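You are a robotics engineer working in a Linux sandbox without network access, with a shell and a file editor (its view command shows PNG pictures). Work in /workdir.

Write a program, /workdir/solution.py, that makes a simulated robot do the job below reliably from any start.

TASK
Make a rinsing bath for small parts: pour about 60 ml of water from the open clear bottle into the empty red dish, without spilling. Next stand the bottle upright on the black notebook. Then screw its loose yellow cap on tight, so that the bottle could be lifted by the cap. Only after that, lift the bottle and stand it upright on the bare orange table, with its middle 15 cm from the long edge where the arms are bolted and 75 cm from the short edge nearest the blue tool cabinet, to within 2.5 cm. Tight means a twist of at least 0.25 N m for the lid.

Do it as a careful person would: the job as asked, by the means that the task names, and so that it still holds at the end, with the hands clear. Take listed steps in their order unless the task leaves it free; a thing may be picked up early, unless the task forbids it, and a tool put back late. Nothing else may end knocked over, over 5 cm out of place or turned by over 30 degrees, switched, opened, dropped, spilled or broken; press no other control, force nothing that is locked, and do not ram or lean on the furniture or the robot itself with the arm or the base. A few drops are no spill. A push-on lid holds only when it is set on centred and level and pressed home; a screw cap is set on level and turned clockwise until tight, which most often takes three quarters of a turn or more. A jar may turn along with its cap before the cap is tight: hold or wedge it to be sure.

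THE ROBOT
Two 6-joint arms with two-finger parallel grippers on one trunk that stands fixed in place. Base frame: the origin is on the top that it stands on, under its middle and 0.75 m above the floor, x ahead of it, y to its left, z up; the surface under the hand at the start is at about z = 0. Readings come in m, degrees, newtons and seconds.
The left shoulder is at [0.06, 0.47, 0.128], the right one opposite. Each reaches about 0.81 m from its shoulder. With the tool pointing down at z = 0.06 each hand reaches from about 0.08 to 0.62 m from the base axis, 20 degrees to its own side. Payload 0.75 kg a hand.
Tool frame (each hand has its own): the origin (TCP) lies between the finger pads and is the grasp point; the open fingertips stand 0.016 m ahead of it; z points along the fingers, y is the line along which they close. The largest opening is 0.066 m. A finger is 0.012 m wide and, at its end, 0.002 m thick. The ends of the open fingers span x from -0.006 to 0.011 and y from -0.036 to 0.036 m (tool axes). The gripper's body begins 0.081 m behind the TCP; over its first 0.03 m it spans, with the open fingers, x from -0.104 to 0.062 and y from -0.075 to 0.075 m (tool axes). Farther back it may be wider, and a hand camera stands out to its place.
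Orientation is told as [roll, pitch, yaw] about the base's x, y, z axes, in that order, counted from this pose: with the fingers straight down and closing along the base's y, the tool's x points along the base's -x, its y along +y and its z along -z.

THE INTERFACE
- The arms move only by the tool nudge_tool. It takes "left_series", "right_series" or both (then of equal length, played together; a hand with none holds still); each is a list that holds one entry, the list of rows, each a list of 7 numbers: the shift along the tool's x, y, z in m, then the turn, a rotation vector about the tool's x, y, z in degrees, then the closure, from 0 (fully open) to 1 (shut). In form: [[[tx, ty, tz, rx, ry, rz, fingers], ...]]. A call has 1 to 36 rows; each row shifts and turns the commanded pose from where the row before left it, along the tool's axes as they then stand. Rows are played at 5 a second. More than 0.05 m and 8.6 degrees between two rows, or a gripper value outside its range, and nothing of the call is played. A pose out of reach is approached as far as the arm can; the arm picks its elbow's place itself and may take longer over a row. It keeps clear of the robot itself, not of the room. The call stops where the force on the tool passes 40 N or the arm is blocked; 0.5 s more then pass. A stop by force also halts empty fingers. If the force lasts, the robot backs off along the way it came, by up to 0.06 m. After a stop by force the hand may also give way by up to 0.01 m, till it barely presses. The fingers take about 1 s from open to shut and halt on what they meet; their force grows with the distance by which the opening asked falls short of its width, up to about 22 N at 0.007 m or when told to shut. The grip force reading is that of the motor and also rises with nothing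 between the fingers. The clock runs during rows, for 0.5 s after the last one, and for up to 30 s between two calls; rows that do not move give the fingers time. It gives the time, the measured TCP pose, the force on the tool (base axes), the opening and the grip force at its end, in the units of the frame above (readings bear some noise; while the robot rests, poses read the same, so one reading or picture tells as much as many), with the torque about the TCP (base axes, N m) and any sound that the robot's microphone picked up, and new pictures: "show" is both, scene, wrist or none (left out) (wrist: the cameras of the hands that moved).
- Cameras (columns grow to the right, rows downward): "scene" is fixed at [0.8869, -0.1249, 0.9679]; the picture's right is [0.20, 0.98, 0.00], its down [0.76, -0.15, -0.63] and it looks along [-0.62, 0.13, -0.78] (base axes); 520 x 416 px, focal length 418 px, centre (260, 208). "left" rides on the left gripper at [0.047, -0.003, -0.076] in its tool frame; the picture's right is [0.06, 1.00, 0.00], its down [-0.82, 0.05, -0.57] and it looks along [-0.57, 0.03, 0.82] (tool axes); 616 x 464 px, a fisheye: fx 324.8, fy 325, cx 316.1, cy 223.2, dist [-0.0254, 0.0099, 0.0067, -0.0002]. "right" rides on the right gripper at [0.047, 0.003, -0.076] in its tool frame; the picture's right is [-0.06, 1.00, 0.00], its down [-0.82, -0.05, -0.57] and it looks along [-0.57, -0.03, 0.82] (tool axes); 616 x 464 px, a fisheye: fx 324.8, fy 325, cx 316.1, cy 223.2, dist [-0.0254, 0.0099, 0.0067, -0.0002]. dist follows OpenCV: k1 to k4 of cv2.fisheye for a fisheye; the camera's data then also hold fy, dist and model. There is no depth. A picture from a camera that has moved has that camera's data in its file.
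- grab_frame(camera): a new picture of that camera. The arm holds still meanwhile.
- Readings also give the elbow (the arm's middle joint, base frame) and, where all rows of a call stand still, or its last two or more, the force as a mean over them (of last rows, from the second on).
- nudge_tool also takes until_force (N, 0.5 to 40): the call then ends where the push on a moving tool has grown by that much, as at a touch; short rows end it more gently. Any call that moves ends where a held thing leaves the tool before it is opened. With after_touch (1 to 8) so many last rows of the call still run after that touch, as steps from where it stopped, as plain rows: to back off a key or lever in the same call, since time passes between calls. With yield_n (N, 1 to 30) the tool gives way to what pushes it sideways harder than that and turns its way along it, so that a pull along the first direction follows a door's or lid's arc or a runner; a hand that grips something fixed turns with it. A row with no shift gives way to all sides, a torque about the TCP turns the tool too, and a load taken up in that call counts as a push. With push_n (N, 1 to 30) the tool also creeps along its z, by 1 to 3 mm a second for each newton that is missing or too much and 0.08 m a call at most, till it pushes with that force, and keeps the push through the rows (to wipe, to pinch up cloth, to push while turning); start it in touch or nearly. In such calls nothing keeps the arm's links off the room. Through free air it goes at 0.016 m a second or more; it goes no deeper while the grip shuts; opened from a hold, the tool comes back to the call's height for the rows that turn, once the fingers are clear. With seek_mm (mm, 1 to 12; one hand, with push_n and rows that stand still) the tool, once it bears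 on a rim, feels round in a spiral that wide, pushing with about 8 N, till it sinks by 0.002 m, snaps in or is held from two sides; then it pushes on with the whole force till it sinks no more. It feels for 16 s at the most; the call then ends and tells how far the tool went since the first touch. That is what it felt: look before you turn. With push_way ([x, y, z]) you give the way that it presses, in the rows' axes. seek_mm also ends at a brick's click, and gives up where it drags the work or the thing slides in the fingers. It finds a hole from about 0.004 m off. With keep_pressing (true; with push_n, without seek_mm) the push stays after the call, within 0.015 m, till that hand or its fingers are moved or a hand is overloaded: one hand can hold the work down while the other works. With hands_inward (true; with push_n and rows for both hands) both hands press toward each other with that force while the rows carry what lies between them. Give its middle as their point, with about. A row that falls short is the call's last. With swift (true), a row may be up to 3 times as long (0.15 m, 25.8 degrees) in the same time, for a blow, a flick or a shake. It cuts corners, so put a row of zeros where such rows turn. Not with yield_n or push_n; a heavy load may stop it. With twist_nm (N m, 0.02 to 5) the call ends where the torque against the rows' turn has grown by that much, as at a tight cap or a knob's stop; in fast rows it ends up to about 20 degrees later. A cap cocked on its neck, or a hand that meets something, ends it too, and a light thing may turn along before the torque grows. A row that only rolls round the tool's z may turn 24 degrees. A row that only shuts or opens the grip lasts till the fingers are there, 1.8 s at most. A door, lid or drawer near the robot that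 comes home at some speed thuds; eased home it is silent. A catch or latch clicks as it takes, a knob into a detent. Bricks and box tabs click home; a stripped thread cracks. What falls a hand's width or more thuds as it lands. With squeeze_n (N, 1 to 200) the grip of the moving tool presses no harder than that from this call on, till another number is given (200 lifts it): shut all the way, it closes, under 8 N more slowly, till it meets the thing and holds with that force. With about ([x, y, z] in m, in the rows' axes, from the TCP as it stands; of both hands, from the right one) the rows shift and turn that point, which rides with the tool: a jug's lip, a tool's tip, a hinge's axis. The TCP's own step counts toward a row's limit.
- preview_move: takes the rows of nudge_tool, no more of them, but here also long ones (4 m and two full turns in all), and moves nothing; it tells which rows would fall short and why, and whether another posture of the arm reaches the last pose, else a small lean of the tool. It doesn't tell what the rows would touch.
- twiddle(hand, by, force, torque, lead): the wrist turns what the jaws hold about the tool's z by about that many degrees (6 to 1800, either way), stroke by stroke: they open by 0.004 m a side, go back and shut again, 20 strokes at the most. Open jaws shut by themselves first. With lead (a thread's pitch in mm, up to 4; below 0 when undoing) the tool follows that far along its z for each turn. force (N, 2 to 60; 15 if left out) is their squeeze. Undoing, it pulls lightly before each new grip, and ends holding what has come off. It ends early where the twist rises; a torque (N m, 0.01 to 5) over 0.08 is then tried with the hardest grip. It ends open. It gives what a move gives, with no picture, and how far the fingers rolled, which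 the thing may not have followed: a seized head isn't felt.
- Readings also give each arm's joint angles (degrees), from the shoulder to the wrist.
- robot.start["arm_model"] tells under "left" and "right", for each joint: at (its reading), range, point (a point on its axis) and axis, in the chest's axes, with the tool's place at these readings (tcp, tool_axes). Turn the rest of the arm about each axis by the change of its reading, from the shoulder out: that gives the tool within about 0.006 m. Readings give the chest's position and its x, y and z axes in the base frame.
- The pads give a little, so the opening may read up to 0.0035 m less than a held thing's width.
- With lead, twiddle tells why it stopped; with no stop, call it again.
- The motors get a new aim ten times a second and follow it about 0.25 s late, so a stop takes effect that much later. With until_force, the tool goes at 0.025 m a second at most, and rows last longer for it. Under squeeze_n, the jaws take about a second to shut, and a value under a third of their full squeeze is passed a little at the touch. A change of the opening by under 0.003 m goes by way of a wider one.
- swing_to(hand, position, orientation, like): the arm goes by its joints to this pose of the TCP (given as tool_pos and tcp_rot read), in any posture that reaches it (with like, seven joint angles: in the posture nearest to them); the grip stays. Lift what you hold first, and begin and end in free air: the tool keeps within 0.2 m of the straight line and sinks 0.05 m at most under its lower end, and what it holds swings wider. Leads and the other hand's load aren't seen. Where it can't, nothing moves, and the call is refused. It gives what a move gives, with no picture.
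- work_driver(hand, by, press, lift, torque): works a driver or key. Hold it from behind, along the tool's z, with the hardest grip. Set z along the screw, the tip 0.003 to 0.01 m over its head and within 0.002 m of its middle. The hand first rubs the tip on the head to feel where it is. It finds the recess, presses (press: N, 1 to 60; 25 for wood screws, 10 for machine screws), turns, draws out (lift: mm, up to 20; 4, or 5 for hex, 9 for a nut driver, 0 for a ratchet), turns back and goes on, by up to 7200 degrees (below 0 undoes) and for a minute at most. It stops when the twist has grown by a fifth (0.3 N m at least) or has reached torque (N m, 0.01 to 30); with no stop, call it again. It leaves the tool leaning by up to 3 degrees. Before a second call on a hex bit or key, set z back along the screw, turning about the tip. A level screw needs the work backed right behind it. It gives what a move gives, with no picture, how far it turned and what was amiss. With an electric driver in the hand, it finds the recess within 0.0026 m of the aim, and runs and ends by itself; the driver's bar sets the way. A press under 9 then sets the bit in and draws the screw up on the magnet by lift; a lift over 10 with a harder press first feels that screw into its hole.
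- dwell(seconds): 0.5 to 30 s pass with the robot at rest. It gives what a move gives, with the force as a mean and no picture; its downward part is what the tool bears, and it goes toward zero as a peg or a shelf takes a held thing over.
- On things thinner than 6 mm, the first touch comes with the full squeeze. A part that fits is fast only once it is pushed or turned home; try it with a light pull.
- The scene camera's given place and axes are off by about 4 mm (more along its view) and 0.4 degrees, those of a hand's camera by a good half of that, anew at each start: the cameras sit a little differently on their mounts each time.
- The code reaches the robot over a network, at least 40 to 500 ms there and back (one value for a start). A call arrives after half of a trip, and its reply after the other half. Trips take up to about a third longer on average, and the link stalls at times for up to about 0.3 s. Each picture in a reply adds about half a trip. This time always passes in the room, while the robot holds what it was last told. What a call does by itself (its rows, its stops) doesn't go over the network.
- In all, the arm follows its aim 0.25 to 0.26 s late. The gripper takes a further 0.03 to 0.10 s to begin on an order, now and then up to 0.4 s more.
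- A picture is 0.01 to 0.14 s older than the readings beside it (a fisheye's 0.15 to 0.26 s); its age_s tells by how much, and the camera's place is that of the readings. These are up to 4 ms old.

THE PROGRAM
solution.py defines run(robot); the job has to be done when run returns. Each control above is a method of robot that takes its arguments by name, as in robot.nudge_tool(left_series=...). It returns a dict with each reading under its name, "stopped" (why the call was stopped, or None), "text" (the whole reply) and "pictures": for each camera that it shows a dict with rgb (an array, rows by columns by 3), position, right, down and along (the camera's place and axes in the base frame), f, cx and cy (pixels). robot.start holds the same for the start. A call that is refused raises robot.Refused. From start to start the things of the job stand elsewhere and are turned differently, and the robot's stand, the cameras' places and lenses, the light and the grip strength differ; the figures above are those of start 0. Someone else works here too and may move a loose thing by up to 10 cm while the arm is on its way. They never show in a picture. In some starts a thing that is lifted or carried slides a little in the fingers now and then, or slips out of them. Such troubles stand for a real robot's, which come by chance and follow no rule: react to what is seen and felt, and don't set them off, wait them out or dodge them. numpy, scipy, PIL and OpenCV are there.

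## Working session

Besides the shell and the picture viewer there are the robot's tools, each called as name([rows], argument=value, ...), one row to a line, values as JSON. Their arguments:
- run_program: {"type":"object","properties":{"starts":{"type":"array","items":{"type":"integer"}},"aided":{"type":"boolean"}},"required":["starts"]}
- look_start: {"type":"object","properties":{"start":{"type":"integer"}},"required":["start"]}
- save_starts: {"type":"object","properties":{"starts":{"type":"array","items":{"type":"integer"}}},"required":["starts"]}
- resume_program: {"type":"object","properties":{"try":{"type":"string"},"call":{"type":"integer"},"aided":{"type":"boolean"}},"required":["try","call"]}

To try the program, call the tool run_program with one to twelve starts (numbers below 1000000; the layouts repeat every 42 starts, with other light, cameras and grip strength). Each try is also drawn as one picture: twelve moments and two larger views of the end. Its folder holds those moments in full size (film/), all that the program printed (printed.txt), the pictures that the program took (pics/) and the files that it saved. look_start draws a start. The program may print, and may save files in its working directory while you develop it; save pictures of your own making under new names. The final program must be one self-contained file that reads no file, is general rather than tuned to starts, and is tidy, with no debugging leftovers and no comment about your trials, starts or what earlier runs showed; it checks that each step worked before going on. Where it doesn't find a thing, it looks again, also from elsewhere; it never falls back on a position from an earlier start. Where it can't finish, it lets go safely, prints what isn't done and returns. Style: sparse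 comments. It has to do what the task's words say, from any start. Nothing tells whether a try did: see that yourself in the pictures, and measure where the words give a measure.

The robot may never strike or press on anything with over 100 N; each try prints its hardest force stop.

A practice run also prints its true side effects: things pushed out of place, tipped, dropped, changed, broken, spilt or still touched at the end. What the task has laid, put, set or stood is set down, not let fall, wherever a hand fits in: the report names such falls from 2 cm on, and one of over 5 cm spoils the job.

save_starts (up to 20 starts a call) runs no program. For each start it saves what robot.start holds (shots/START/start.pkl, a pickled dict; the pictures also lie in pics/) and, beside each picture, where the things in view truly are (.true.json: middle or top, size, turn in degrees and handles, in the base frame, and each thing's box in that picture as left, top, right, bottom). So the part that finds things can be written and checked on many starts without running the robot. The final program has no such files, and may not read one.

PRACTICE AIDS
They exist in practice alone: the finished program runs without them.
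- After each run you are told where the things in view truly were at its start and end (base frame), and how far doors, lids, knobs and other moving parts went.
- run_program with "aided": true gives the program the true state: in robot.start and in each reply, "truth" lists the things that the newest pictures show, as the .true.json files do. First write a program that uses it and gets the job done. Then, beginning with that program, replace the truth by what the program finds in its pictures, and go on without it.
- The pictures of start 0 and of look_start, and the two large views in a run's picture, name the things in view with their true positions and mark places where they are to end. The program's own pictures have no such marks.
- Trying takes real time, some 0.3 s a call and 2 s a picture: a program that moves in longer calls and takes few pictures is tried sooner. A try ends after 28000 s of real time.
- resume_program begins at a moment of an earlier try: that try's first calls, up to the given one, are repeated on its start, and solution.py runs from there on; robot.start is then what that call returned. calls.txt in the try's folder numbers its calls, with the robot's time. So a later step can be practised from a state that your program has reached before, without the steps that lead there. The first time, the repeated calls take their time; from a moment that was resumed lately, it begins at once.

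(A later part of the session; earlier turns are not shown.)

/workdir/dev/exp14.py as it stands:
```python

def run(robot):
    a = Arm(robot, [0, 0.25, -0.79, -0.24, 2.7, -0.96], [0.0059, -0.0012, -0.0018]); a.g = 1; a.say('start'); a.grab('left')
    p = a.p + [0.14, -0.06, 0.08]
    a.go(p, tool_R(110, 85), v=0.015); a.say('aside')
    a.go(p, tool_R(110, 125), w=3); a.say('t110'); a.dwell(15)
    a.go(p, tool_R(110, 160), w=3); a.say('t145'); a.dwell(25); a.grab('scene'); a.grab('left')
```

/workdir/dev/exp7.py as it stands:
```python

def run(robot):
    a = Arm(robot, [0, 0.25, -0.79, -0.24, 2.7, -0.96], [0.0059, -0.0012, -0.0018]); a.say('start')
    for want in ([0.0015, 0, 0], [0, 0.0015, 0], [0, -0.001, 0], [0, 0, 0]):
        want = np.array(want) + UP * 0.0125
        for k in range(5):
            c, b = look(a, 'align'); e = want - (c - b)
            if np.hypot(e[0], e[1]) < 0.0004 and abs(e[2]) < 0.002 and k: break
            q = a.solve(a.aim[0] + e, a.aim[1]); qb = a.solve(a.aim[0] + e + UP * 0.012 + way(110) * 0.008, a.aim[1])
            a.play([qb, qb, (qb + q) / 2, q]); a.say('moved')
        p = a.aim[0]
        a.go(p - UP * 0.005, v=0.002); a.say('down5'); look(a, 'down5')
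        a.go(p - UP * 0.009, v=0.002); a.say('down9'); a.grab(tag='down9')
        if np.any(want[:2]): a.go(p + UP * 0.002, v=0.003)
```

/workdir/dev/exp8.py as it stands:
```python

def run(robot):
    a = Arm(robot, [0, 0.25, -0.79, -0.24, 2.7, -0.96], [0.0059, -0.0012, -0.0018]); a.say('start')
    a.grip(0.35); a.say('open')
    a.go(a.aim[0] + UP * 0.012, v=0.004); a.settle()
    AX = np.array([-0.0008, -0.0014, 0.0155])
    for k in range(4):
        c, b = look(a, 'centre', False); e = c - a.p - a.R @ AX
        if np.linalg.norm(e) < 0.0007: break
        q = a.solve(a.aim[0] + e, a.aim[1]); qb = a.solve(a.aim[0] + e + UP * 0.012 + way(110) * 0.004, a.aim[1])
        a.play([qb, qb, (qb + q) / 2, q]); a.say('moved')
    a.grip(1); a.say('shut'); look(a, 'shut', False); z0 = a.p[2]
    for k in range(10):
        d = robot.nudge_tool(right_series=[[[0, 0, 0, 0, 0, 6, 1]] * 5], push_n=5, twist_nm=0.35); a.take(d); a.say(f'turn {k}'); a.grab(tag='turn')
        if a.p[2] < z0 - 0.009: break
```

View /workdir/dev/v.png

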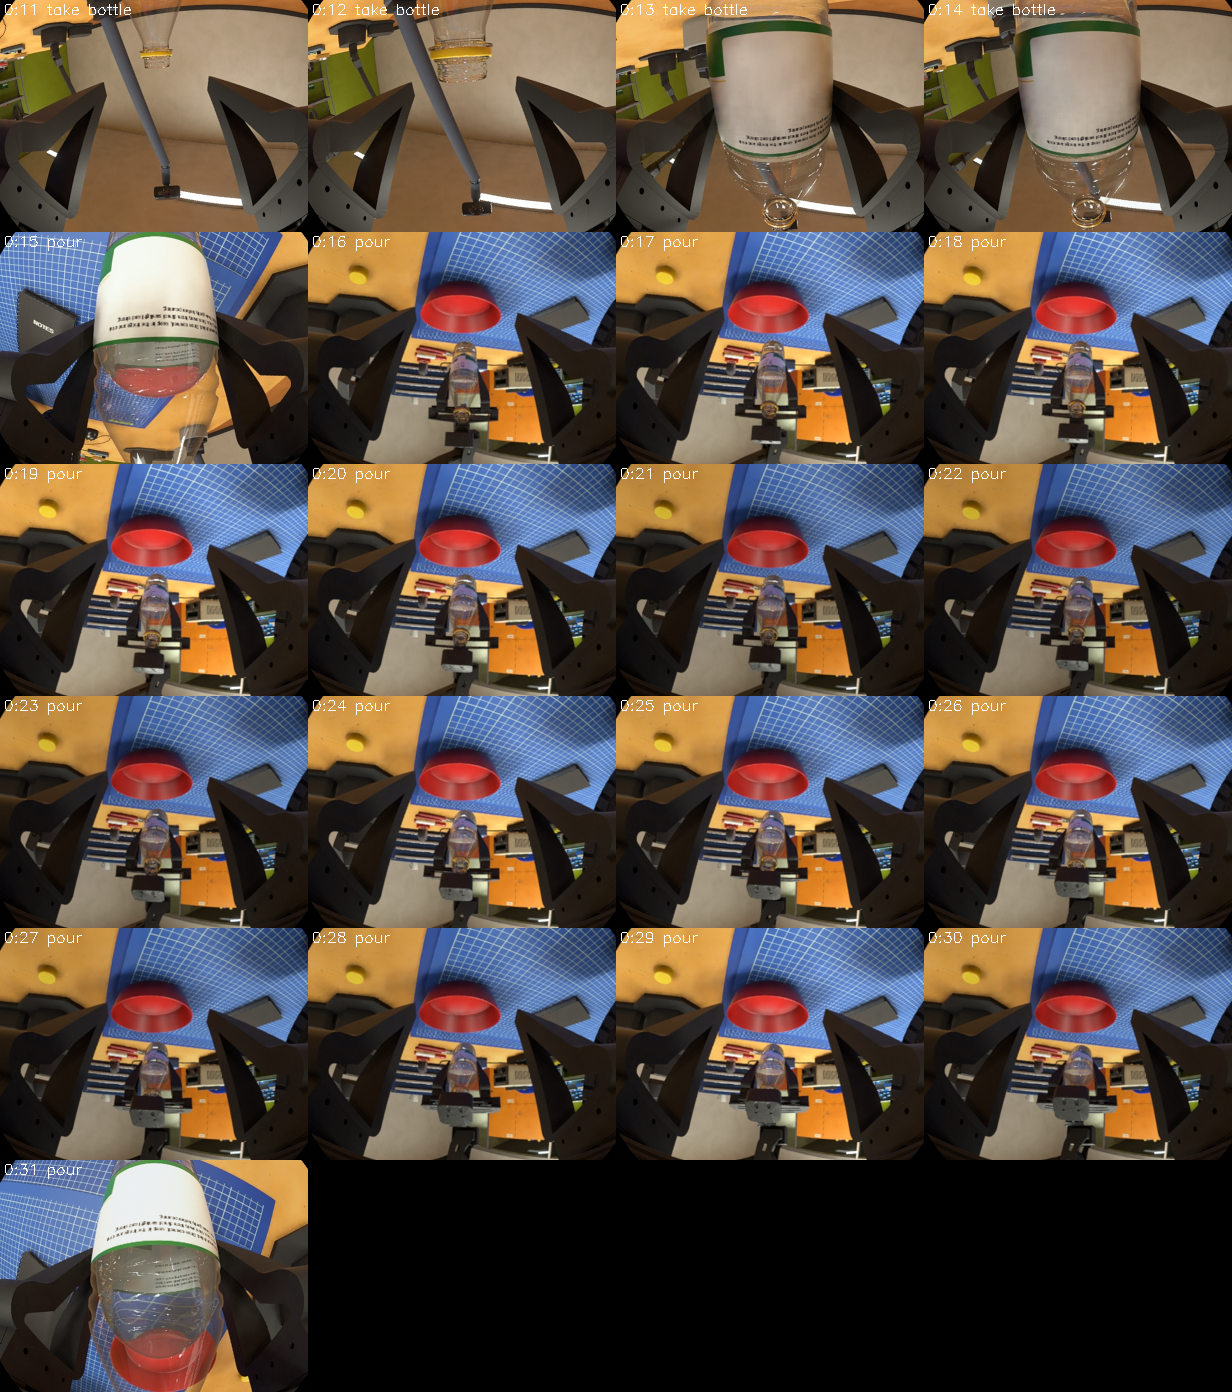

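```bash
cd /workdir; for s in 1 7; do sed -n '/== take bottle/,/== stand/p' runs/024_start$s/notes.txt | grep -E "pic|TILT|VOLUME|water|w 0.0596 21.4" | cut -c1-120; echo; done; ls dev; ls runs
```

```text
  pic 11 right ('bottle', [0.051, -0.126, 0.107], 157.0, 0) ('lid', [0.03, -0.25, 0.007], -90.0, 0)
  pic 12 right ('bottle', [0.051, -0.126, 0.107], 157.0, 0) ('lid', [0.03, -0.25, 0.007], -90.0, 0)
  pic 13 right ('bottle', [0.051, -0.126, 0.107], 157.0, 0) ('lid', [0.03, -0.25, 0.007], -90.0, 0)
  pic 14 right ('bottle', [0.047, -0.128, 0.172], 158.0, 3) ('lid', [0.03, -0.25, 0.007], -90.0, 0)
  pic 15 right ('bottle', [0.269, -0.494, 0.117], 152.0, 68) ('lid', [0.03, -0.25, 0.007], -90.0, 0)
  pic 16 left ('bottle', [0.271, -0.494, 0.119], 152.0, 68) ('lid', [0.03, -0.25, 0.007], -90.0, 0)
    water [-32.43] [3.51]
TILT 79.0 79.51
  pic 17 left ('bottle', [0.271, -0.494, 0.113], 157.0, 72) ('lid', [0.03, -0.25, 0.007], -90.0, 0)
    water [-32.35] [3.55]
VOLUME 0.0
TILT 81.0 81.61
  pic 18 left ('bottle', [0.271, -0.495, 0.11], 160.0, 74) ('lid', [0.03, -0.25, 0.007], -90.0, 0)
    water [-32.35] [4.83]
VOLUME -12.5
TILT 83.0 83.6
  pic 19 left ('bottle', [0.271, -0.495, 0.107], 162.0, 75) ('lid', [0.03, -0.25, 0.007], -90.0, 0)
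    water [-29.17] [9.73]
VOLUME 19.3
TILT 84.84795707057825 85.3
  pic 20 left ('bottle', [0.272, -0.494, 0.104], 165.0, 77) ('lid', [0.03, -0.25, 0.007], -90.0, 0)
    water [-26.1] [9.07]
VOLUME 50.0
TILT 85.301988914609 85.8
  pic 21 left ('bottle', [0.273, -0.494, 0.104], 165.0, 78) ('lid', [0.03, -0.25, 0.007], -90.0, 0)
    water [-24.64] [10.28]
VOLUME 64.6
  pic 22 right ('bottle', [0.273, -0.494, 0.104], 165.0, 78) ('lid', [0.03, -0.25, 0.007], -90.0, 0)
  pic 23 right ('bottle', [0.27, -0.498, 0.159], 134.0, 45) ('lid', [0.03, -0.25, 0.007], -90.0, 0)

  pic 11 right ('bottle', [0.083, -0.105, 0.107], 88.0, 0) ('lid', [0.08, -0.3, 0.007], -90.0, 0)
  pic 12 right ('bottle', [0.083, -0.105, 0.107], 88.0, 0) ('lid', [0.08, -0.3, 0.007], -90.0, 0)
  pic 13 right ('bottle', [0.082, -0.106, 0.107], 88.0, 0) ('lid', [0.08, -0.3, 0.007], -90.0, 0)
  pic 14 right ('bottle', [0.077, -0.109, 0.171], 89.0, 2) ('lid', [0.08, -0.3, 0.007], -90.0, 0)
  pic 15 right ('bottle', [0.248, -0.554, 0.123], 31.0, 61) ('lid', [0.08, -0.3, 0.007], -90.0, 0)
  pic 16 left ('bottle', [0.248, -0.554, 0.123], 31.0, 61) ('lid', [0.08, -0.3, 0.007], -90.0, 0)
    water [-32.89] [3.98]
TILT 79.0 78.89
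  pic 17 left ('bottle', [0.246, -0.554, 0.118], 27.0, 65) ('lid', [0.08, -0.3, 0.007], -90.0, 0)
    water [-32.57] [4.]
VOLUME -14.7
TILT 81.0 81.02
  pic 18 left ('bottle', [0.247, -0.553, 0.113], 25.0, 67) ('lid', [0.08, -0.3, 0.007], -90.0, 0)
    water [-32.63] [3.53]
VOLUME 0.0
TILT 83.0 82.97
  pic 19 left ('bottle', [0.246, -0.553, 0.111], 23.0, 69) ('lid', [0.08, -0.3, 0.007], -90.0, 0)
    water [-32.56] [3.55]
VOLUME 0.0
TILT 85.0 85.12
  pic 20 left ('bottle', [0.246, -0.553, 0.108], 21.0, 71) ('lid', [0.08, -0.3, 0.007], -90.0, 0)
    water [-32.42] [4.05]
VOLUME -13.2
TILT 87.0 87.07
  pic 21 left ('bottle', [0.246, -0.551, 0.106], 19.0, 73) ('lid', [0.08, -0.3, 0.007], -90.0, 0)
    water [-32.75] [3.97]
VOLUME -16.5
TILT 89.0 89.12
  pic 22 left ('bottle', [0.247, -0.551, 0.105], 17.0, 75) ('lid', [0.08, -0.3, 0.007], -90.0, 0)
    water [-32.71] [3.58]
VOLUME 0.0
TILT 91.0 91.27
  pic 23 left ('bottle', [0.247, -0.551, 0.106], 15.0, 77) ('lid', [0.08, -0.3, 0.007], -90.0, 0)
    water [-27.56] [7.98]
VOLUME 35.4
TILT 92.11827780441807 92.19
  pic 24 left ('bottle', [0.247, -0.551, 0.105], 13.0, 78) ('lid', [0.08, -0.3, 0.007], -90.0, 0)
    water [-25.31] [7.64]
VOLUME 57.9
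  pic 25 right ('bottle', [0.247, -0.551, 0.105], 13.0, 78) ('lid', [0.08, -0.3, 0.007], -90.0, 0)
  pic 26 right ('bottle', [0.245, -0.56, 0.159], 45.0, 35) ('lid', [0.08, -0.3, 0.007], -90.0, 0)

build.py
cam.py
crop.py
d1.py
d2.py
d3.py
d4.py
d5.py
d6.py
dry.py
e1.py
e2.py
e3.py
e4.py
e5.py
e6.py
e7.py
e8.py
e9.py
ed.py
exp1.py
exp10.py
exp11.py
exp12.py
exp13.py
exp14.py
exp2.py
exp3.py
exp4.py
exp5.py
exp6.py
exp7.py
exp8.py
exp9.py
feas.py
g1.py
gt.pkl
gt.py
gt2.py
gt3.py
gt4.pkl
gt4.py
gt5.py
k0.py
lab.py
lib0.py
lib1.py
lib2.py
notes.sh
pics.py
prof.py
reach.py
sh.py
sheet.py
sheet0.png
sheet1.png
sheet2.png
sheet3.png
t1.py
t2.py
t3.py
tab.py
v.png
v0.py
v2.png
x0.py
002_start1
005_start0
006_start0
006_start42
006_start84
007_start16
007_start2
007_start38
008_start0
009_start0
010_start0
011_start0
012_start0
013_start0
014_start0
015_start0
016_start0
017_start0
018_start0
019_start0
020_start0
021_start1
021_start13
021_start20
021_start28
021_start33
021_start37
021_start4
021_start7
022_start0
022_start13
022_start5
023_start0
023_start5
024_start0
024_start1
024_start7
```

```bash
cd /workdir; ls -lt dev/exp*.py | head -20; grep -n "0\.08\|0\.09\|0\.1[^0-9]\|GRIP" dev/exp7.py dev/exp8.py dev/exp9.py dev/exp13.py dev/exp14.py | head -40; ls runs/020_start0 runs/012_start0
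```

```text
-rw-r--r-- 1 agent agent  389 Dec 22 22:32 dev/exp14.py
-rw-r--r-- 1 agent agent 1543 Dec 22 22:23 dev/exp13.py
-rw-r--r-- 1 agent agent  523 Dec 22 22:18 dev/exp12.py
-rw-r--r-- 1 agent agent  782 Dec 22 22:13 dev/exp11.py
-rw-r--r-- 1 agent agent 1375 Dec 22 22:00 dev/exp10.py
-rw-r--r-- 1 agent agent 1319 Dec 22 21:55 dev/exp9.py
-rw-r--r-- 1 agent agent  829 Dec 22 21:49 dev/exp8.py
-rw-r--r-- 1 agent agent  808 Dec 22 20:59 dev/exp7.py
-rw-r--r-- 1 agent agent 1256 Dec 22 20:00 dev/exp6.py
-rw-r--r-- 1 agent agent 2498 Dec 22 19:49 dev/exp5.py
-rw-r--r-- 1 agent agent 2364 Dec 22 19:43 dev/exp4.py
-rw-r--r-- 1 agent agent 2562 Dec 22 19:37 dev/exp3.py
-rw-r--r-- 1 agent agent 1056 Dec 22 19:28 dev/exp2.py
-rw-r--r-- 1 agent agent  831 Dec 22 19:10 dev/exp1.py
dev/exp14.py:4:    p = a.p + [0.14, -0.06, 0.08]
runs/012_start0:
calls.txt
film
film.png
log.pkl
notes.txt
pics
printed.txt
solution.py

runs/020_start0:
calls.pkl
calls.txt
film
film.png
log.pkl
notes.txt
pics
printed.txt
solution.py
```

```bash
cd /workdir; cat dev/dry.py; sed -n '/== stand/,$p' runs/024_start1/notes.txt | cut -c1-200 | head -150
```

```text
from lab import *
import lab,json,types
G=lab.__dict__
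def layout(n):
    T={}
    for f in glob.glob(f'shots/{n}/pics/*.true.json'):
        d=json.load(open(f))
        for t in (d if isinstance(d,list) else d.get('things',d)): T[t['name']]=t
    sh=np.r_[np.array(T['rear port wheel']['centre'][:2])-[0.404,-0.09],0] if 'rear port wheel' in T else np.array([-0.05,0.05,0])
    return dict(sh=sh,bottle=np.r_[T['water bottle']['centre'][:2],RING_HEIGHT],cap=np.array([0.08,-0.3,0])+sh,dish=np.r_[T['red parts dish']['centre'][:2],DISH_TOP],notebook=np.r_[T['notebook']['centre'][:2],BOOK_TOP,0,0,T['notebook']['yaw']])
def hand_pts(w):
    P=[[x,y,z] for x in np.linspace(-0.104,0.062,5) for y in np.linspace(-0.075,0.075,5) for z in (-0.081,-0.111)]
    for u in np.linspace(0,1,5):
        P+=[[x,s*(w/2+0.003+u*(0.072-w/2)),0.016-u*0.097] for s in (-1,1) for x in (-0.006-0.02*u,0.011+0.02*u)]
    P+=[[0.04*np.cos(a),0.04*np.sin(a),z] for a in range(6) for z in (-0.15,-0.2)]
    return np.array(P)
def cyl(P,c,r,z0,z1):
    dr=norm(P[:,:2]-c[:2])-r; dz=np.maximum(z0-P[:,2],P[:,2]-z1)
    return np.where((dr>0)&(dz>0),np.hypot(dr,dz),np.maximum(dr,dz)).min()
W={};LOG=[]
def play(s,path,**o):
    for q in path:
        s.goal=s.q=s.sent=q; s.p,s.R=s.pose(q); s.width=0.066*(1-s.closure); s.twist=0.4 if TAG[0]=='tighten' and W.get('lean') else 0
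        if s.closure==1: s.width=0.06 if s.R[2,2]>-0.5 or J.held=='bottle' else 0.0305
        P=s.p+hand_pts(s.width)@s.R.T; B=None
        if s.side=='right' and J.held=='bottle': B=s.p+np.vstack([circle(r,z-0.1,12) for r,z in ((0.032,0),(0.032,0.05),(0.032,0.1),(0.03,0.145),(0.013,0.213))])@tool_axes(0,15)@s.R.T
        if s.side=='right' and J.held=='closed bottle': B=s.p+np.vstack([circle(r,z-0.2125,12) for r,z in ((0.032,0),(0.032,0.05),(0.032,0.1),(0.03,0.145))])
        A=P if B is None else np.vstack([P,B])
        wc=np.array([0.404,-0.09,0.178])+W['sh']
        d=dict(margin=s.margin(q)/100,q5=abs(q[4])/100,pole=cyl(A,np.zeros(3),0.018,0,2),wheel=cyl((A-wc)[:,[1,2,0]],np.zeros(3),0.115,-0.045,0.045),dish=cyl(A,W['dish'],0.064,0,0.041),
           base=min(cyl(A,s.shoulder,0.11,0,0.03),cyl(A,s.shoulder,0.05,0,0.17)))
        if B is None and J.held!='cap': d['bottle']=min(cyl(P[:50],W['bottle'],0.032,0,W['bottle'][2]+0.01),0.02+cyl(P[50:],W['bottle'],0.015,0,W['bottle'][2]+0.01))
        if B is not None and TAG[0]=='pour': d['floor']=B[:,2].min()
        LOG.append((s.side[0]+' '+TAG[0],d))
    return True
Arm.play=play; Arm.wait=lambda s,t:None
class V:
    def hide(s,p): return s
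Arm.look=lambda s:V(); Arm.picture=lambda s:(None,s.q)
def td(s,depth,step=0.002):
    s.go(s.aim[0]-UP*min(depth/2,0.025))
    if TAG[0]=='stand bottle': W['bottle']=np.r_[s.p[:2],RING_HEIGHT+BOOK_TOP]
    if TAG[0]=='seat cap': s.go(s.aim[0]-UP*0.002)
    if TAG[0]=='carry': W['bottle']=np.r_[s.p[:2],RING_HEIGHT]
    return True
Arm.touch_down=td
def lean(s,n): W['lean']=TAG[0]=='tighten'; return True
Arm.lean=lean
G['calibrate']=lambda arm,shots:{k:W[k][:3].copy() for k in THINGS}
for k in THINGS: THINGS[k]=((lambda k:lambda *a,**kw:W[k].copy())(k),)+THINGS[k][1:]
G['find_ring_from_side']=G['find_ring']=G['fit_ring']=THINGS['bottle'][0]; G['find_cap']=G['fit_cap']=THINGS['cap'][0]; G['find_dish']=lambda *a:np.r_[W['dish'],0,0,0]; G['find_book']=THINGS['notebook'][0]
G['fit_cap_top']=lambda v,c:c
def water(v,r): W['ml']=W.get('ml',-15)+15; return W['ml']
G['water_in']=water
Job.table_edge=lambda s,shot,l,near,f:((np.array([-0.1,-1,0])+W['sh']),way(f))
def pin(s,fit,g,rolls):
    for a in rolls: s.arm.follow(s.arm.roll(a))
    return g
Job.pinpoint=pin
oi=Job.__init__
def init(s,r):
    global J; J=s; oi(s,r)
Job.__init__=init
Fake.Refused=type('Refused',(Exception,),{})
worst={}
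for n in range(42):
    W.clear(); W.update(layout(n)); LOG.clear(); print(n,end=' '); run(Fake(start_of(n)))
    for t,d in LOG:
        for k,v in d.items():
            if v<worst.setdefault(t,{}).get(k,(9,))[0]: worst[t][k]=(v,n)
for t,d in worst.items(): print(f'{t:18s}',' '.join(f'{k} {v*100:.1f}({n})' for k,(v,n) in d.items()))
== stand bottle
  . 18 r t 169.9 p [ 0.3127 -0.2727  0.1906] e [ 4.2 -0.9 -5.6] [ 1.   1.7 -1.4] q [   2.3  -14.8  144.    89.7   69.8 -129.6] F [0.4, -3.7, 4.4] Tz 0.33 w 0.0584 31.4 
  . 3 r t 171.3 p [ 0.3143 -0.2722  0.1701] e [ 2.6 -1.5 -6.1] [ 0.9  1.7 -1.4] q [   2.5  -10.9  145.6   91.9   69.5 -135.4] F [1.1, -0.2, 3.5] Tz 0.2 w 0.0584 31.4 
  . 1 r t 172.3 p [ 0.3166 -0.2733  0.1642] e [ 0.3 -0.3 -0.2] [ 0.3  0.4 -0.2] q [   2.2   -9.6  146.2   93.3   69.4 -136. ] F [0.5, 0.0, 3.7] Tz 0.24 w 0.0584 31.5 
  pic 24 right ('bottle', [0.312, -0.266, 0.173], 104.0, 2) ('lid', [0.03, -0.25, 0.007], -90.0, 0)
  . 4 r t 174.5 p [ 0.3178 -0.2736  0.1432] e [-0.9  0.   0.8] [0.1 0.1 0.2] q [   2.2   -5.2  147.7   95.8   69.4 -142. ] F [1.4, 0.1, 4.0] Tz -0.01 w 0.0573 32.4 
  . 1 r t 175.5 p [ 0.3175 -0.2736  0.1412] e [-0.6 -0.   0.8] [0.1 0.1 0.2] q [   2.2   -4.9  147.9   96.1   69.4 -142.7] F [1.3, 1.3, 3.5] Tz 0.07 w 0.0573 32.4 
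  . 1 r t 176.5 p [ 0.3173 -0.2737  0.1395] e [-0.4  0.1  0.5] [0.1 0.2 0.4] q [   2.2   -4.6  148.2   96.5   69.3 -143.3] F [1.0, -1.0, 4.2] Tz 0.12 w 0.0571 32.2 
  . 1 r t 177.5 p [ 0.3175 -0.2737  0.1373] e [-0.6  0.1  0.7] [0.1 0.1 0.3] q [   2.2   -4.1  148.2   96.5   69.4 -143.8] F [0.3, 1.2, 4.2] Tz -0.11 w 0.0571 31.7 
  . 1 r t 178.5 p [ 0.3175 -0.2739  0.1358] e [-0.6  0.2  0.2] [0.1 0.1 0.4] q [   2.2   -3.8  148.3   96.7   69.4 -144.2] F [1.1, 0.0, 3.7] Tz -0.05 w 0.0571 31.8 
  . 1 r t 179.5 p [ 0.3177 -0.2737  0.133 ] e [-0.8  0.1  1. ] [0.2 0.1 0.3] q [   2.2   -3.2  148.4   97.    69.4 -145. ] F [0.9, 0.8, 4.6] Tz -0.09 w 0.0571 32.4 
  . 1 r t 180.5 p [ 0.3178 -0.2739  0.132 ] e [-0.9  0.3 -0. ] [0.1 0.1 0.3] q [   2.1   -2.8  148.4   97.1   69.5 -145.4] F [0.8, 1.1, 4.3] Tz -0.11 w 0.0571 32.1 
  . 1 r t 181.6 p [ 0.318  -0.2736  0.1296] e [-1.1  0.   0.4] [0.  0.1 0.3] q [   2.2   -2.2  148.5   97.4   69.6 -146.1] F [1.2, -0.1, 4.0] Tz -0.07 w 0.0571 32.5 
  . 1 r t 182.6 p [ 0.3175 -0.2737  0.1272] e [-0.6  0.1  0.8] [0.  0.  0.2] q [   2.1   -1.7  148.6   97.5   69.8 -146.8] F [0.8, 1.3, 3.9] Tz -0.06 w 0.0571 32.1 
  . 1 r t 183.6 p [ 0.3174 -0.274   0.1261] e [-0.5  0.3 -0.1] [-0.  -0.   0.3] q [   2.1   -1.5  148.7   97.6   69.8 -147. ] F [0.8, 1.5, 3.1] Tz 0.03 w 0.0571 32.1 
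  . 1 r t 184.6 p [ 0.3173 -0.2737  0.1233] e [-0.4  0.1  0.7] [ 0.  -0.   0.3] q [   2.2   -0.9  148.8   97.9   69.8 -147.8] F [1.0, 1.1, 3.6] Tz -0.07 w 0.0571 31.9 
  . 1 r t 185.6 p [ 0.3172 -0.2739  0.122 ] e [-0.3  0.3  0. ] [ 0.  -0.1  0.2] q [   2.1   -0.5  148.9   98.    69.8 -148.2] F [0.2, 1.3, 3.8] Tz -0.07 w 0.0571 32.8 
  . 1 r t 186.6 p [ 0.3183 -0.274   0.1201] e [-1.4  0.4 -0.1] [-0.1 -0.1  0.4] q [   2.1    0.1  148.9   98.4   69.9 -148.9] F [0.9, -1.1, 3.8] Tz 0.03 w 0.0571 32.8 
  . 1 r t 187.6 p [ 0.3186 -0.2737  0.1197] e [-1.7  0.1 -1.7] [-0.4 -0.1  0.5] q [   2.1    0.4  149.    98.8   70.2 -149.3] F [1.1, -1.0, 6.2] Tz -0.08 w 0.0571 32.2 
  . 1 r t 188.6 p [ 0.3185 -0.2733  0.1196] e [-1.6 -0.3 -3.6] [-0.7  0.1  0.5] q [   2.1    0.7  149.    99.2   70.5 -149.8] F [1.2, 0.8, 8.6] Tz -0.12 w 0.0571 31.9 
  . 1 r t 189.6 p [ 0.3185 -0.2733  0.1197] e [-1.6 -0.3  0.3] [-0.7  0.1  0.5] q [   2.1    0.7  149.    99.2   70.5 -149.7] F [2.3, 0.4, -2.8] Tz 0.09 w 0.0571 31.7 
  . 1 r t 190.8 p [ 0.3182 -0.2737  0.1175] e [-1.3  0.1  2.5] [-0.2 -0.7  0.6] q [   2.2    0.6  149.    98.7   69.9 -148.9] F [4.1, -1.2, -6.4] Tz 0.06 w 0.0658 0.0 
  . 8 r t 193.2 p [ 0.3065 -0.3289  0.1322] e [-2.3 -1.3  3.3] [-0.5 -1.   0.5] q [ -13.1   -3.5  149.6   84.8   78.4 -145. ] F [7.8, 0.9, -7.9] Tz -0.27 w 0.0658 0.0 
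  . 6 r t 195.3 p [ 0.2987 -0.3614  0.2929] e [-1.5 -0.1  7.1] [-1.3 -1.3  0.2] q [-14.7 -27.9 121.3  59.3  91.  -93.5] F [2.3, -0.2, -6.1] Tz -0.21 w 0.0658 0.1 
== locate bottle
  . 13 r t 198.7 p [ 0.2954 -0.2868  0.3262] e [ 3.4 -1.4  3.8] [-0.2 -0.6 -0.4] q [ 37.5 -10.6  82.9   3.9 105.6  -1.1] F [-7.2, -5.8, -9.6] Tz 0.02 w 0.0658 0.0 
  pic 25 right ('bottle', [0.314, -0.264, 0.125], 104.0, 0) ('lid', [0.03, -0.25, 0.007], -90.0, 0)
    ring search [ 0.3185 -0.2713  0.2225] 0.068
    ring [ 0.3186 -0.2716  0.2225] 0.78 0.86
== locate cap
  . 11 r t 202.3 p [ 0.0298 -0.2447  0.3212] e [ 3.1 -4.9  8.8] [1.7 0.3 0.2] q [ 97.6 -15.2  89.1   3.4 118.2  -0.3] F [-0.9, 11.3, 7.0] Tz -0.05 w 0.0658 0.1 
  pic 26 right ('bottle', [0.314, -0.264, 0.125], 104.0, 0) ('lid', [0.03, -0.25, 0.007], -90.0, 0)
    cap search [ 0.031  -0.2516  0.    ] 0.09
    cap [ 0.0323 -0.2511  0.    ] 1.0 1.0
== take cap
  . 10 r t 205.6 p [ 0.0321 -0.2541  0.0684] e [0.3 3.  1.6] [0.8 0.3 0.2] q [ 97.6 -16.9 140.3   3.1  57.9  -0.4] F [-0.9, 0.0, 5.3] Tz -0.03 w 0.0658 0.2 
  . 1 r t 206.7 p [ 0.0328 -0.2526  0.0672] e [-0.5  1.5  2.8] [0.4 0.  0.1] q [ 97.1 -16.8 140.5   3.3  57.1  -1. ] F [-0.7, -0.7, 3.4] Tz 0.04 w 0.0658 0.0 
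  pic 27 right ('bottle', [0.314, -0.264, 0.125], 104.0, 0) ('lid', [0.03, -0.25, 0.007], -90.0, 0)
    cap search [ 0.0353 -0.2511  0.    ] 0.1
    cap [ 0.0328 -0.2505  0.    ] 1.0 0.99
  . 9 r t 209.7 p [ 0.0333 -0.2521  0.0669] e [-0.9  1.1  3.1] [ 0.3  0.  -0.1] q [ 97.  -16.8 140.5   3.4  57.   68.6] F [0.0, 3.3, 3.4] Tz 0.04 w 0.0658 0.1 
  pic 28 right ('bottle', [0.314, -0.264, 0.125], 104.0, 0) ('lid', [0.03, -0.25, 0.007], -90.0, 0)
    cap [ 0.0337 -0.2501  0.0014] 1.0 1.0
  . 18 r t 214.5 p [ 0.0339 -0.2525  0.0663] e [-1.5  1.5  3.7] [0.4 0.1 0.2] q [ 96.9 -16.7 140.6   3.3  56.9 -71.1] F [-1.2, -3.3, 0.1] Tz 0.02 w 0.0658 0.1 
  pic 29 right ('bottle', [0.314, -0.264, 0.125], 104.0, 0) ('lid', [0.03, -0.25, 0.007], -90.0, 0)
    cap [ 0.0333 -0.2522  0.0016] 1.0 1.0
  . 9 r t 217.6 p [ 0.034  -0.2526  0.0662] e [-1.6  1.6  3.8] [ 0.4  0.  -0.1] q [ 96.8 -16.7 140.6   3.3  56.9  -1.5] F [1.5, -1.3, -0.1] Tz 0.04 w 0.0658 0.2 
  pic 30 right ('bottle', [0.314, -0.264, 0.125], 104.0, 0) ('lid', [0.03, -0.25, 0.007], -90.0, 0)
    cap [ 0.033  -0.251   0.0016] 1.0 0.99
pinpoint [ 0.0339 -0.2512  0.0026 -0.001 ] [0.0002]
  . 3 r t 219.4 p [ 0.0353 -0.2514  0.0357] e [-1.4  0.2  0.4] [-0.   0.1  0.2] q [ 96.6 -12.2 143.8   3.2  48.8  -1.4] F [-1.1, 0.3, 5.7] Tz -0.04 w 0.0658 0.0 
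  . 4 r t 221.0 p [ 0.0354 -0.2509  0.0201] e [-1.5 -0.3  1. ] [-0.1  0.   0.3] q [ 96.4  -9.4 145.1   3.3  44.6  -1.5] F [-1.7, 1.2, 7.1] Tz 0.05 w 0.0658 0.2 
  . 4 r t 222.6 p [ 0.0344 -0.2513  0.0215] e [-0.5  0.1 -0.4] [-0.2  0.   0.3] q [ 96.7  -9.7 145.    3.3  45.   -1.2] F [-0.7, 1.0, 6.2] Tz -0.04 w 0.0658 0.0 
  . 4 r t 224.2 p [ 0.0331 -0.2515  0.0208] e [0.8 0.3 0.3] [-0.2  0.   0.3] q [ 97.1  -9.6 145.1   3.3  44.8  -0.9] F [-1.1, 0.3, 7.3] Tz 0.03 w 0.0658 0.1 
  . 4 r t 225.8 p [ 0.035  -0.2512  0.0206] e [-1.  -0.   0.5] [-0.1  0.   0.3] q [ 96.6  -9.5 145.1   3.3  44.8  -1.3] F [-0.8, 1.2, 5.9] Tz 0.0 w 0.0658 0.1 
  . 4 r t 227.4 p [ 0.0335 -0.2513  0.0215] e [ 0.5  0.1 -0.4] [-0.2  0.   0.3] q [ 97.   -9.7 145.    3.3  45.   -0.9] F [-0.2, 1.0, 6.0] Tz 0.01 w 0.0658 0.0 
  . 4 r t 229.0 p [ 0.0335 -0.2516  0.0214] e [ 0.5  0.4 -0.3] [-0.2  0.   0.3] q [ 97.   -9.7 145.1   3.3  44.9  -0.9] F [-0.8, 0.9, 6.5] Tz -0.04 w 0.0658 0.0 
  . 4 r t 230.6 p [ 0.0343 -0.2509  0.0209] e [-0.3 -0.3  0.2] [-0.1  0.1  0.3] q [ 96.8  -9.5 144.9   3.3  44.9  -1.2] F [-0.7, -0.9, 5.7] Tz -0.01 w 0.0658 0.0 
  pic 31 right ('bottle', [0.314, -0.264, 0.125], 104.0, 0) ('lid', [0.03, -0.25, 0.007], -90.0, 0)
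    cap [ 0.0341 -0.2512  0.0026] 1.0 0.88
cap in hand [ 0.0003 -0.0001  0.0182]
  . 1 r t 232.6 p [ 0.0345 -0.2507  0.0201] e [-0.6 -0.5  1. ] [-0.   0.   0.3] q [ 96.7  -9.3 145.    3.3  44.7  -1.3] F [0.2, 0.0, 5.3] Tz 0.04 w 0.0304 33.7 
  pic 32 right ('bottle', [0.314, -0.264, 0.125], 104.0, 0) ('lid', [0.03, -0.25, 0.007], -90.0, 0)
  . 5 r t 234.9 p [ 0.0341 -0.2562  0.054 ] e [0.1 5.  8.6] [1.7 0.4 0.4] q [ 97.1 -14.7 141.7   3.1  55.2  -0.6] F [0.6, 1.0, -10.2] Tz -0.04 w 0.0304 33.1 
  . 9 r t 237.5 p [ 0.0293 -0.2497  0.2927] e [ 4.8 -1.6  7.3] [ 0.9  0.2 -0.4] q [ 98.  -24.  101.5   3.3 103.9  -0.2] F [1.5, -3.7, -6.7] Tz 0.03 w 0.0304 33.1 
  pic 33 right ('bottle', [0.314, -0.264, 0.125], 104.0, 0) ('lid', [0.023, -0.247, 0.281], -90.0, 1)
== seat cap
  . 20 r t 242.8 p [ 0.3137 -0.2689  0.2847] e [ 4.9 -2.7  1.3] [-0.3 -0.4 -1.3] q [ 38.1  -5.9  86.1   3.8 100.4  78.4] F [-7.3, -6.9, -7.0] Tz 0.08 w 0.0305 32.7 
  . 1 r t 243.8 p [ 0.3188 -0.2711  0.2862] e [-0.2 -0.5 -0.2] [-0.5 -0.1  0.2] q [ 37.2  -5.6  85.5   3.8 100.4  79. ] F [-9.5, -6.9, -7.3] Tz 0.06 w 0.0305 32.3 
  pic 34 right ('bottle', [0.314, -0.264, 0.125], 104.0, 0) ('lid', [0.313, -0.262, 0.273], 132.0, 0)
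    ring search [ 0.3186 -0.2696  0.2225] 0.03
    ring [ 0.3189 -0.2719  0.2225] 0.54 1.0
  . 1 r t 245.2 p [ 0.3191 -0.2712  0.2864] e [-0.2 -0.6 -0.4] [-0.4 -0.   0.3] q [ 37.3  -5.6  85.4   3.7 100.4  79.1] F [-8.5, -5.1, -6.9] Tz 0.04 w 0.0305 32.9 
  . 1 r t 246.2 p [ 0.3193 -0.2711  0.2865] e [-0.4 -0.7 -0.5] [-0.4 -0.   0.2] q [ 37.3  -5.5  85.4   3.7 100.4  79.1] F [-8.1, -6.3, -6.0] Tz 0.04 w 0.0305 32.8 
  pic 35 right ('bottle', [0.314, -0.264, 0.125], 104.0, 0) ('lid', [0.314, -0.262, 0.274], 132.0, 0)
    ring [ 0.3188 -0.2719  0.2222] 0.54 1.0
  . 16 r t 250.7 p [ 0.3208 -0.2714  0.2868] e [-1.9 -0.4 -0.8] [-0.2  0.2  1.3] q [ 37.3  -5.4  85.1   3.3 100.4 -39.9] F [-7.4, -4.9, -6.1] Tz 0.0 w 0.0305 32.7 
  pic 36 right ('bottle', [0.314, -0.264, 0.125], 104.0, 0) ('lid', [0.315, -0.263, 0.274], -109.0, 0)
    ring [ 0.3189 -0.2727  0.2237] 0.58 1.0
  . 16 r t 255.1 p [ 0.3211 -0.2711  0.2871] e [-2.2 -0.7 -1.1] [-0.1  0.2  1.2] q [  37.3   -5.3   84.9    3.3  100.5 -160. ] F [-8.2, -6.3, -9.1] Tz -0.01 w 0.0305 32.7 
  pic 37 right ('bottle', [0.314, -0.264, 0.125], 104.0, 0) ('lid', [0.316, -0.262, 0.274], 11.0, 1)
    ring [ 0.3196 -0.2719  0.2227] 0.5 1.0
pinpoint [ 0.3191 -0.272   0.2214 -0.    ] [0.0002]
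  . 4 r t 257.2 p [ 0.3231 -0.2694  0.2523] e [-4.4 -2.8  1.8] [ 0.1 -0.2  0.9] q [  37.2   -5.2   91.6    3.4   94.3 -160.3] F [6.2, 6.6, 6.6] Tz -0.03 w 0.0305 32.9 
  . 4 r t 258.8 p [ 0.3197 -0.2716  0.2512] e [-1.  -0.6  2.9] [ 0.5 -0.8  0.9] q [  37.3   -5.6   92.2    3.5   94.7 -160.2] F [9.5, 9.1, 6.0] Tz -0.04 w 0.0305 33.4 
  . 4 r t 260.4 p [ 0.319  -0.2718  0.2535] e [-0.3 -0.4  0.7] [ 0.4 -0.8  1. ] q [  37.3   -5.7   91.9    3.5   95.1 -160.2] F [9.5, 8.6, 6.1] Tz -0.02 w 0.0305 32.7 
  . 4 r t 262.0 p [ 0.3189 -0.2727  0.2549] e [-0.2  0.5 -0.7] [ 0.4 -0.8  1. ] q [  37.2   -5.8   91.8    3.5   95.4 -160.3] F [10.4, 8.7, 5.6] Tz 0.0 w 0.0305 32.8 
  . 4 r t 263.6 p [ 0.3181 -0.2718  0.2548] e [ 0.6 -0.4 -0.7] [ 0.3 -0.7  1. ] q [  37.4   -5.9   91.9    3.5   95.2 -160.1] F [9.5, 8.4, 6.3] Tz -0.06 w 0.0305 33.0 
  . 4 r t 265.2 p [ 0.3186 -0.2722  0.2536] e [0.1 0.  0.5] [ 0.3 -0.7  0.9] q [  37.3   -5.9   92.1    3.5   95.  -160.2] F [9.2, 8.0, 5.2] Tz 0.02 w 0.0305 33.5 
  pic 38 right ('bottle', [0.314, -0.264, 0.125], 104.0, 0) ('lid', [0.314, -0.264, 0.24], 11.0, 1)
    ring [ 0.3194 -0.2722  0.2214] 0.35 1.0
off [ 1.46 -0.6  13.66]
  . 4 r t 267.3 p [ 0.3194 -0.2732  0.2548] e [-0.1  1.  -0.6] [ 0.2 -0.5  1. ] q [  37.    -6.    92.     3.5   95.  -160.4] F [9.2, 6.6, 5.7] Tz -0.01 w 0.0305 32.8 
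  . 4 r t 268.9 p [ 0.3187 -0.272   0.2545] e [ 0.6 -0.3 -0.3] [ 0.2 -0.5  0.9] q [  37.3   -6.    92.     3.5   94.9 -160.2] F [9.5, 7.1, 5.4] Tz -0.03 w 0.0305 33.2 
  . 4 r t 270.5 p [ 0.3192 -0.2723  0.2545] e [ 0.1  0.  -0.4] [ 0.1 -0.4  0.9] q [  37.2   -6.    92.     3.5   94.9 -160.3] F [7.4, 6.4, 5.5] Tz -0.01 w 0.0305 33.4 
  pic 39 right ('bottle', [0.314, -0.264, 0.125], 104.0, 0) ('lid', [0.314, -0.264, 0.241], 11.0, 1)
    ring [ 0.3195 -0.2723  0.2214] 0.33 1.0
off [ 0.74 -0.8  14.55]
  . 4 r t 272.5 p [ 0.3191 -0.2722  0.2551] e [ 0.2 -0.2 -1. ] [ 0.  -0.4  0.9] q [  37.2   -6.1   92.     3.6   94.8 -160.3] F [6.8, 6.0, 6.4] Tz -0.04 w 0.0305 32.7 
  pic 40 right ('bottle', [0.314, -0.264, 0.125], 104.0, 0) ('lid', [0.314, -0.264, 0.242], 11.0, 1)
    ring [ 0.3194 -0.2723  0.2214] 0.35 1.0
off [ 0.6  -0.59 14.98]
  . 1 r t 274.1 p [ 0.32   -0.2725  0.2536] e [-0.7  0.1 -1. ] [-0.  -0.3  0.9] q [  37.1   -6.1   92.3    3.5   94.5 -160.4] F [6.4, 6.0, 6.4] Tz -0.01 w 0.0305 33.5 
  . 1 r t 275.1 p [ 0.3197 -0.2726  0.252 ] e [-0.4  0.2 -0.9] [ 0.  -0.4  0.9] q [  37.1   -6.1   92.6    3.6   94.3 -160.4] F [6.5, 5.6, 6.7] Tz 0.02 w 0.0305 33.3 
  . 1 r t 276.1 p [ 0.3199 -0.2722  0.251 ] e [-0.6 -0.2 -1.4] [-0.  -0.3  0.9] q [  37.1   -6.1   92.8    3.5   94.  -160.4] F [6.2, 5.0, 5.7] Tz 0.04 w 0.0305 33.0 
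  . 1 r t 277.2 p [ 0.3199 -0.2725  0.2495] e [-0.6  0.2 -1.4] [ 0.  -0.4  0.9] q [  37.1   -6.1   93.1    3.6   93.8 -160.5] F [7.9, 6.2, 6.3] Tz 0.0 w 0.0305 33.1 
  . 1 r t 278.2 p [ 0.3201 -0.2722  0.2481] e [-0.8 -0.1 -1.5] [-0.  -0.3  0.9] q [  37.1   -6.1   93.3    3.5   93.4 -160.4] F [6.5, 5.5, 5.6] Tz 0.03 w 0.0305 33.5 
  . 1 r t 279.2 p [ 0.3201 -0.2724  0.2465] e [-0.8  0.1 -1.4] [-0.  -0.3  0.9] q [  37.1   -6.1   93.7    3.5   93.1 -160.4] F [6.1, 5.2, 5.9] Tz -0.03 w 0.0305 33.2 
  . 1 r t 280.4 p [ 0.3198 -0.2726  0.2454] e [-0.5  0.3 -1.8] [ 0.  -0.4  0.9] q [  37.1   -6.1   93.9    3.6   93.  -160.4] F [4.7, 4.9, 3.4] Tz -0.01 w 0.0305 33.1 
  . 1 r t 281.5 p [ 0.32   -0.2725  0.2451] e [-0.7  0.2 -2.9] [-0.1 -0.3  0.9] q [  37.    -6.2   94.     3.6   92.8 -160.5] F [8.2, 5.5, 10.0] Tz -0.01 w 0.0305 32.8 
  . 1 r t 282.5 p [ 0.32   -0.2725  0.2451] e [-0.7  0.2 -4.5] [-0.3  0.   0.9] q [  37.1   -6.5   94.3    3.6   92.4 -160.5] F [7.7, 5.6, 11.9] Tz -0.02 w 0.0305 33.2 
  pic 41 right ('bottle', [0.315, -0.265, 0.126], 104.0, 0) ('lid', [0.315, -0.264, 0.232], 11.0, 0)
HEIGHT [ 0.8 -0.8  5.4]
== screw
  . 2 r t 284.1 p [ 0.3198 -0.2731  0.245 ] e [-0.5  0.8 -4.4] [-0.3  0.1  0.9] q [  37.    -6.6   94.5    3.5   92.2 -160.5] F [1.8, 2.5, 11.5] Tz -0.04 w 0.0305 33.1 
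  . 9 r t 286.7 p [ 0.3196 -0.2733  0.2445] e [-0.3  1.  -3.9] [-0.3  0.1  0.3] q [  37.    -6.7   94.6    3.5   92.2 -121. ] F [1.3, 2.2, 6.8] Tz 0.01 w 0.0305 32.7 
  . 9 r t 289.3 p [ 0.3195 -0.2736  0.2441] e [-0.2  1.2 -3.5] [-0.3  0.   0.1] q [ 36.9  -6.6  94.7   3.6  92.2 -81.2] F [-0.8, 0.1, 5.7] Tz 0.06 w 0.0305 33.4 
  . 9 r t 291.9 p [ 0.3193 -0.2731  0.2436] e [ 0.   0.8 -3. ] [-0.2  0.1  0.2] q [ 37.1  -6.6  94.8   3.5  92.1 -41. ] F [1.6, 2.2, 10.3] Tz 0.07 w 0.0305 32.7 
  . 9 r t 294.5 p [ 0.3192 -0.2734  0.2433] e [ 0.1  1.1 -2.7] [-0.2  0.1  0.3] q [37.1 -6.7 94.9  3.5 92.  -0.9] F [0.6, 1.3, 6.9] Tz 0.08 w 0.0305 32.7 
  . 9 r t 297.2 p [ 0.3192 -0.2732  0.243 ] e [ 0.1  0.9 -2.4] [-0.2 -0.   0.4] q [37.1 -6.6 94.8  3.5 92.1 39.1] F [1.5, 0.6, 8.3] Tz 0.06 w 0.0305 32.7 
  . 9 r t 299.8 p [ 0.3191 -0.2732  0.2426] e [ 0.2  0.9 -2. ] [-0.2 -0.   0.1] q [37.1 -6.6 94.9  3.5 92.  78.9] F [-0.6, -0.2, 2.7] Tz 0.02 w 0.0305 32.5 
  . 9 r t 302.4 p [ 0.3183 -0.2727  0.2421] e [ 1.   0.4 -1.4] [-0.2 -0.2 -0. ] q [ 37.1  -6.6  95.    3.7  92.  118.8] F [-0.9, 0.6, 2.8] Tz 0.06 w 0.0305 32.9 
  . 9 r t 304.9 p [ 0.3182 -0.2725  0.2419] e [ 1.1  0.2 -1.2] [-0.2 -0.2 -0.3] q [ 37.2  -6.6  95.1   3.7  92.  158.6] F [1.2, 2.1, 5.9] Tz 0.08 w 0.0305 32.9 
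  pic 42 right ('bottle', [0.313, -0.264, 0.125], 43.0, 0) ('lid', [0.313, -0.264, 0.229], 53.0, 0)
HEIGHT [-0.7 -1.2  2.5]
  . 2 r t 306.6 p [ 0.3184 -0.2728  0.2421] e [ 0.9  0.5 -1.4] [-0.2 -0.3  0.2] q [ 37.1  -6.5  95.    3.6  92.1 159. ] F [-1.3, -0.4, -6.0] Tz 0.03 w 0.0305 32.9 
  . 1 r t 307.8 p [ 0.3187 -0.2731  0.2423] e [ 0.6  0.8 -1.7] [-0.1 -0.1  0.6] q [ 37.2  -6.6  95.    3.5  92.  159.5] F [-1.5, -1.9, -4.1] Tz 0.01 w 0.0491 0.1 
== tighten
  . 4 r t 309.4 p [ 0.317  -0.2744  0.2691] e [ 1.3  1.2 -2.2] [-0.2 -0.1  0.5] q [ 37.1  -6.6  89.9   3.6  97.1 159.3] F [-2.7, -1.0, -7.5] Tz -0.04 w 0.0491 0.0 
  . 36 r t 317.4 p [ 0.3174 -0.2743  0.2707] e [ 1.   1.1 -3.8] [-0.4  0.   0.9] q [ 37.1  -6.7  89.6   3.6  97.2 236.9] F [0.2, 0.5, -2.7] Tz -0.02 w 0.0491 0.1 
  . 6 r t 319.4 p [ 0.3174 -0.2742  0.2709] e [ 0.9  1.1 -4. ] [-0.3  0.2  0.9] q [ 37.1  -6.7  89.6   3.5  97.2 189.8] F [-0.2, -0.9, -2.0] Tz 0.0 w 0.0491 0.1 
  . 4 r t 321.0 p [ 0.3176 -0.2744  0.271 ] e [ 0.8  1.2 -4.1] [-0.4  0.2 -0. ] q [ 37.1  -6.7  89.6   3.5  97.2 198.7] F [0.6, 0.7, -0.4] Tz 0.04 w 0.0491 0.0 
  . 4 r t 322.6 p [ 0.3174 -0.2739  0.2712] e [ 1.   0.7 -4.3] [-0.3  0.2 -0. ] q [ 37.2  -6.7  89.6   3.5  97.2 208.9] F [0.5, -0.9, -3.3] Tz 0.04 w 0.0491 0.1 
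  . 4 r t 324.2 p [ 0.3176 -0.2743  0.2713] e [ 0.7  1.1 -4.4] [-0.4  0.2  0.3] q [ 37.1  -6.7  89.6   3.5  97.2 219.1] F [0.7, -0.2, -1.9] Tz 0.04 w 0.0491 0.1 
  . 4 r t 325.8 p [ 0.3172 -0.2725  0.2657] e [ 1.2 -0.7 -6.8] [-0.4  0.3  0.3] q [ 37.4  -6.7  90.7   3.5  96.1 219.4] F [6.2, 6.1, 7.2] Tz 0.01 w 0.0491 0.0 
  . 4 r t 327.4 p [ 0.3187 -0.2735  0.2589] e [-0.3  0.3  0. ] [-0.4  0.3  0.2] q [ 37.1  -6.7  92.    3.5  94.8 219. ] F [5.5, 5.4, 6.8] Tz 0.01 w 0.0491 0.1 
  . 4 r t 329.0 p [ 0.319  -0.2737  0.2585] e [-0.6  0.5  0.4] [-0.4  0.4  0.2] q [ 37.1  -6.8  92.1   3.4  94.6 219. ] F [5.8, 5.4, 5.4] Tz -0.01 w 0.0491 0.0 
  . 4 r t 330.6 p [ 0.3179 -0.2724  0.2588] e [ 0.5 -0.8  0.1] [-0.4  0.4  0.2] q [ 37.4  -6.8  92.    3.4  94.7 219.3] F [4.9, 4.7, 6.3] Tz 0.0 w 0.0491 0.1 
  . 4 r t 332.2 p [ 0.3186 -0.2739  0.2588] e [-0.2  0.7  0.1] [-0.4  0.3  0.2] q [ 37.1  -6.8  92.1   3.5  94.8 219. ] F [5.0, 4.8, 6.1] Tz -0.01 w 0.0491 0.0 
  . 4 r t 333.8 p [ 0.318  -0.2729  0.2586] e [ 0.4 -0.3  0.3] [-0.4  0.4  0.2] q [ 37.3  -6.8  92.1   3.4  94.6 219.2] F [5.0, 5.7, 5.9] Tz -0.01 w 0.0491 0.0 
  . 4 r t 335.4 p [ 0.3187 -0.2737  0.2594] e [-0.3  0.5 -0.5] [-0.4  0.4  0.2] q [ 37.1  -6.8  91.9   3.4  94.8 219.1] F [4.6, 4.3, 5.6] Tz 0.0 w 0.0491 0.1 
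  pic 43 right ('bottle', [0.314, -0.265, 0.125], 43.0, 0) ('lid', [0.314, -0.265, 0.229], 52.0, 0)
    cap top [ 0.3191 -0.2735  0.2239] 0.62 0.8
  . 4 r t 337.5 p [ 0.3189 -0.2735  0.2595] e [ 0.3 -0.  -0.5] [-0.4  0.5  0.2] q [ 37.2  -6.8  91.9   3.4  94.7 219.1] F [4.0, 4.2, 6.2] Tz -0.03 w 0.0491 0.1 
  pic 44 right ('bottle', [0.314, -0.265, 0.125], 43.0, 0) ('lid', [0.314, -0.265, 0.229], 52.0, 0)
    cap top [ 0.3191 -0.2735  0.2239] 0.62 0.82
  . 4 r t 339.5 p [ 0.3191 -0.2732  0.2602] e [ 0.  -0.3 -1.2] [-0.5  0.6  0.2] q [ 37.2  -6.8  91.8   3.4  94.7 219.1] F [5.0, 3.6, 5.8] Tz 0.02 w 0.0491 0.1 
  . 4 r t 341.1 p [ 0.3193 -0.2738  0.2582] e [-0.1  0.3  0.8] [-0.4  0.5  0.2] q [ 37.1  -6.8  92.2   3.4  94.5 219. ] F [5.2, 4.3, 6.2] Tz 0.01 w 0.0491 0.1 
  pic 45 right ('bottle', [0.314, -0.265, 0.125], 43.0, 0) ('lid', [0.314, -0.265, 0.229], 52.0, 0)
    cap top [ 0.319  -0.2735  0.2239] 0.62 0.82
```

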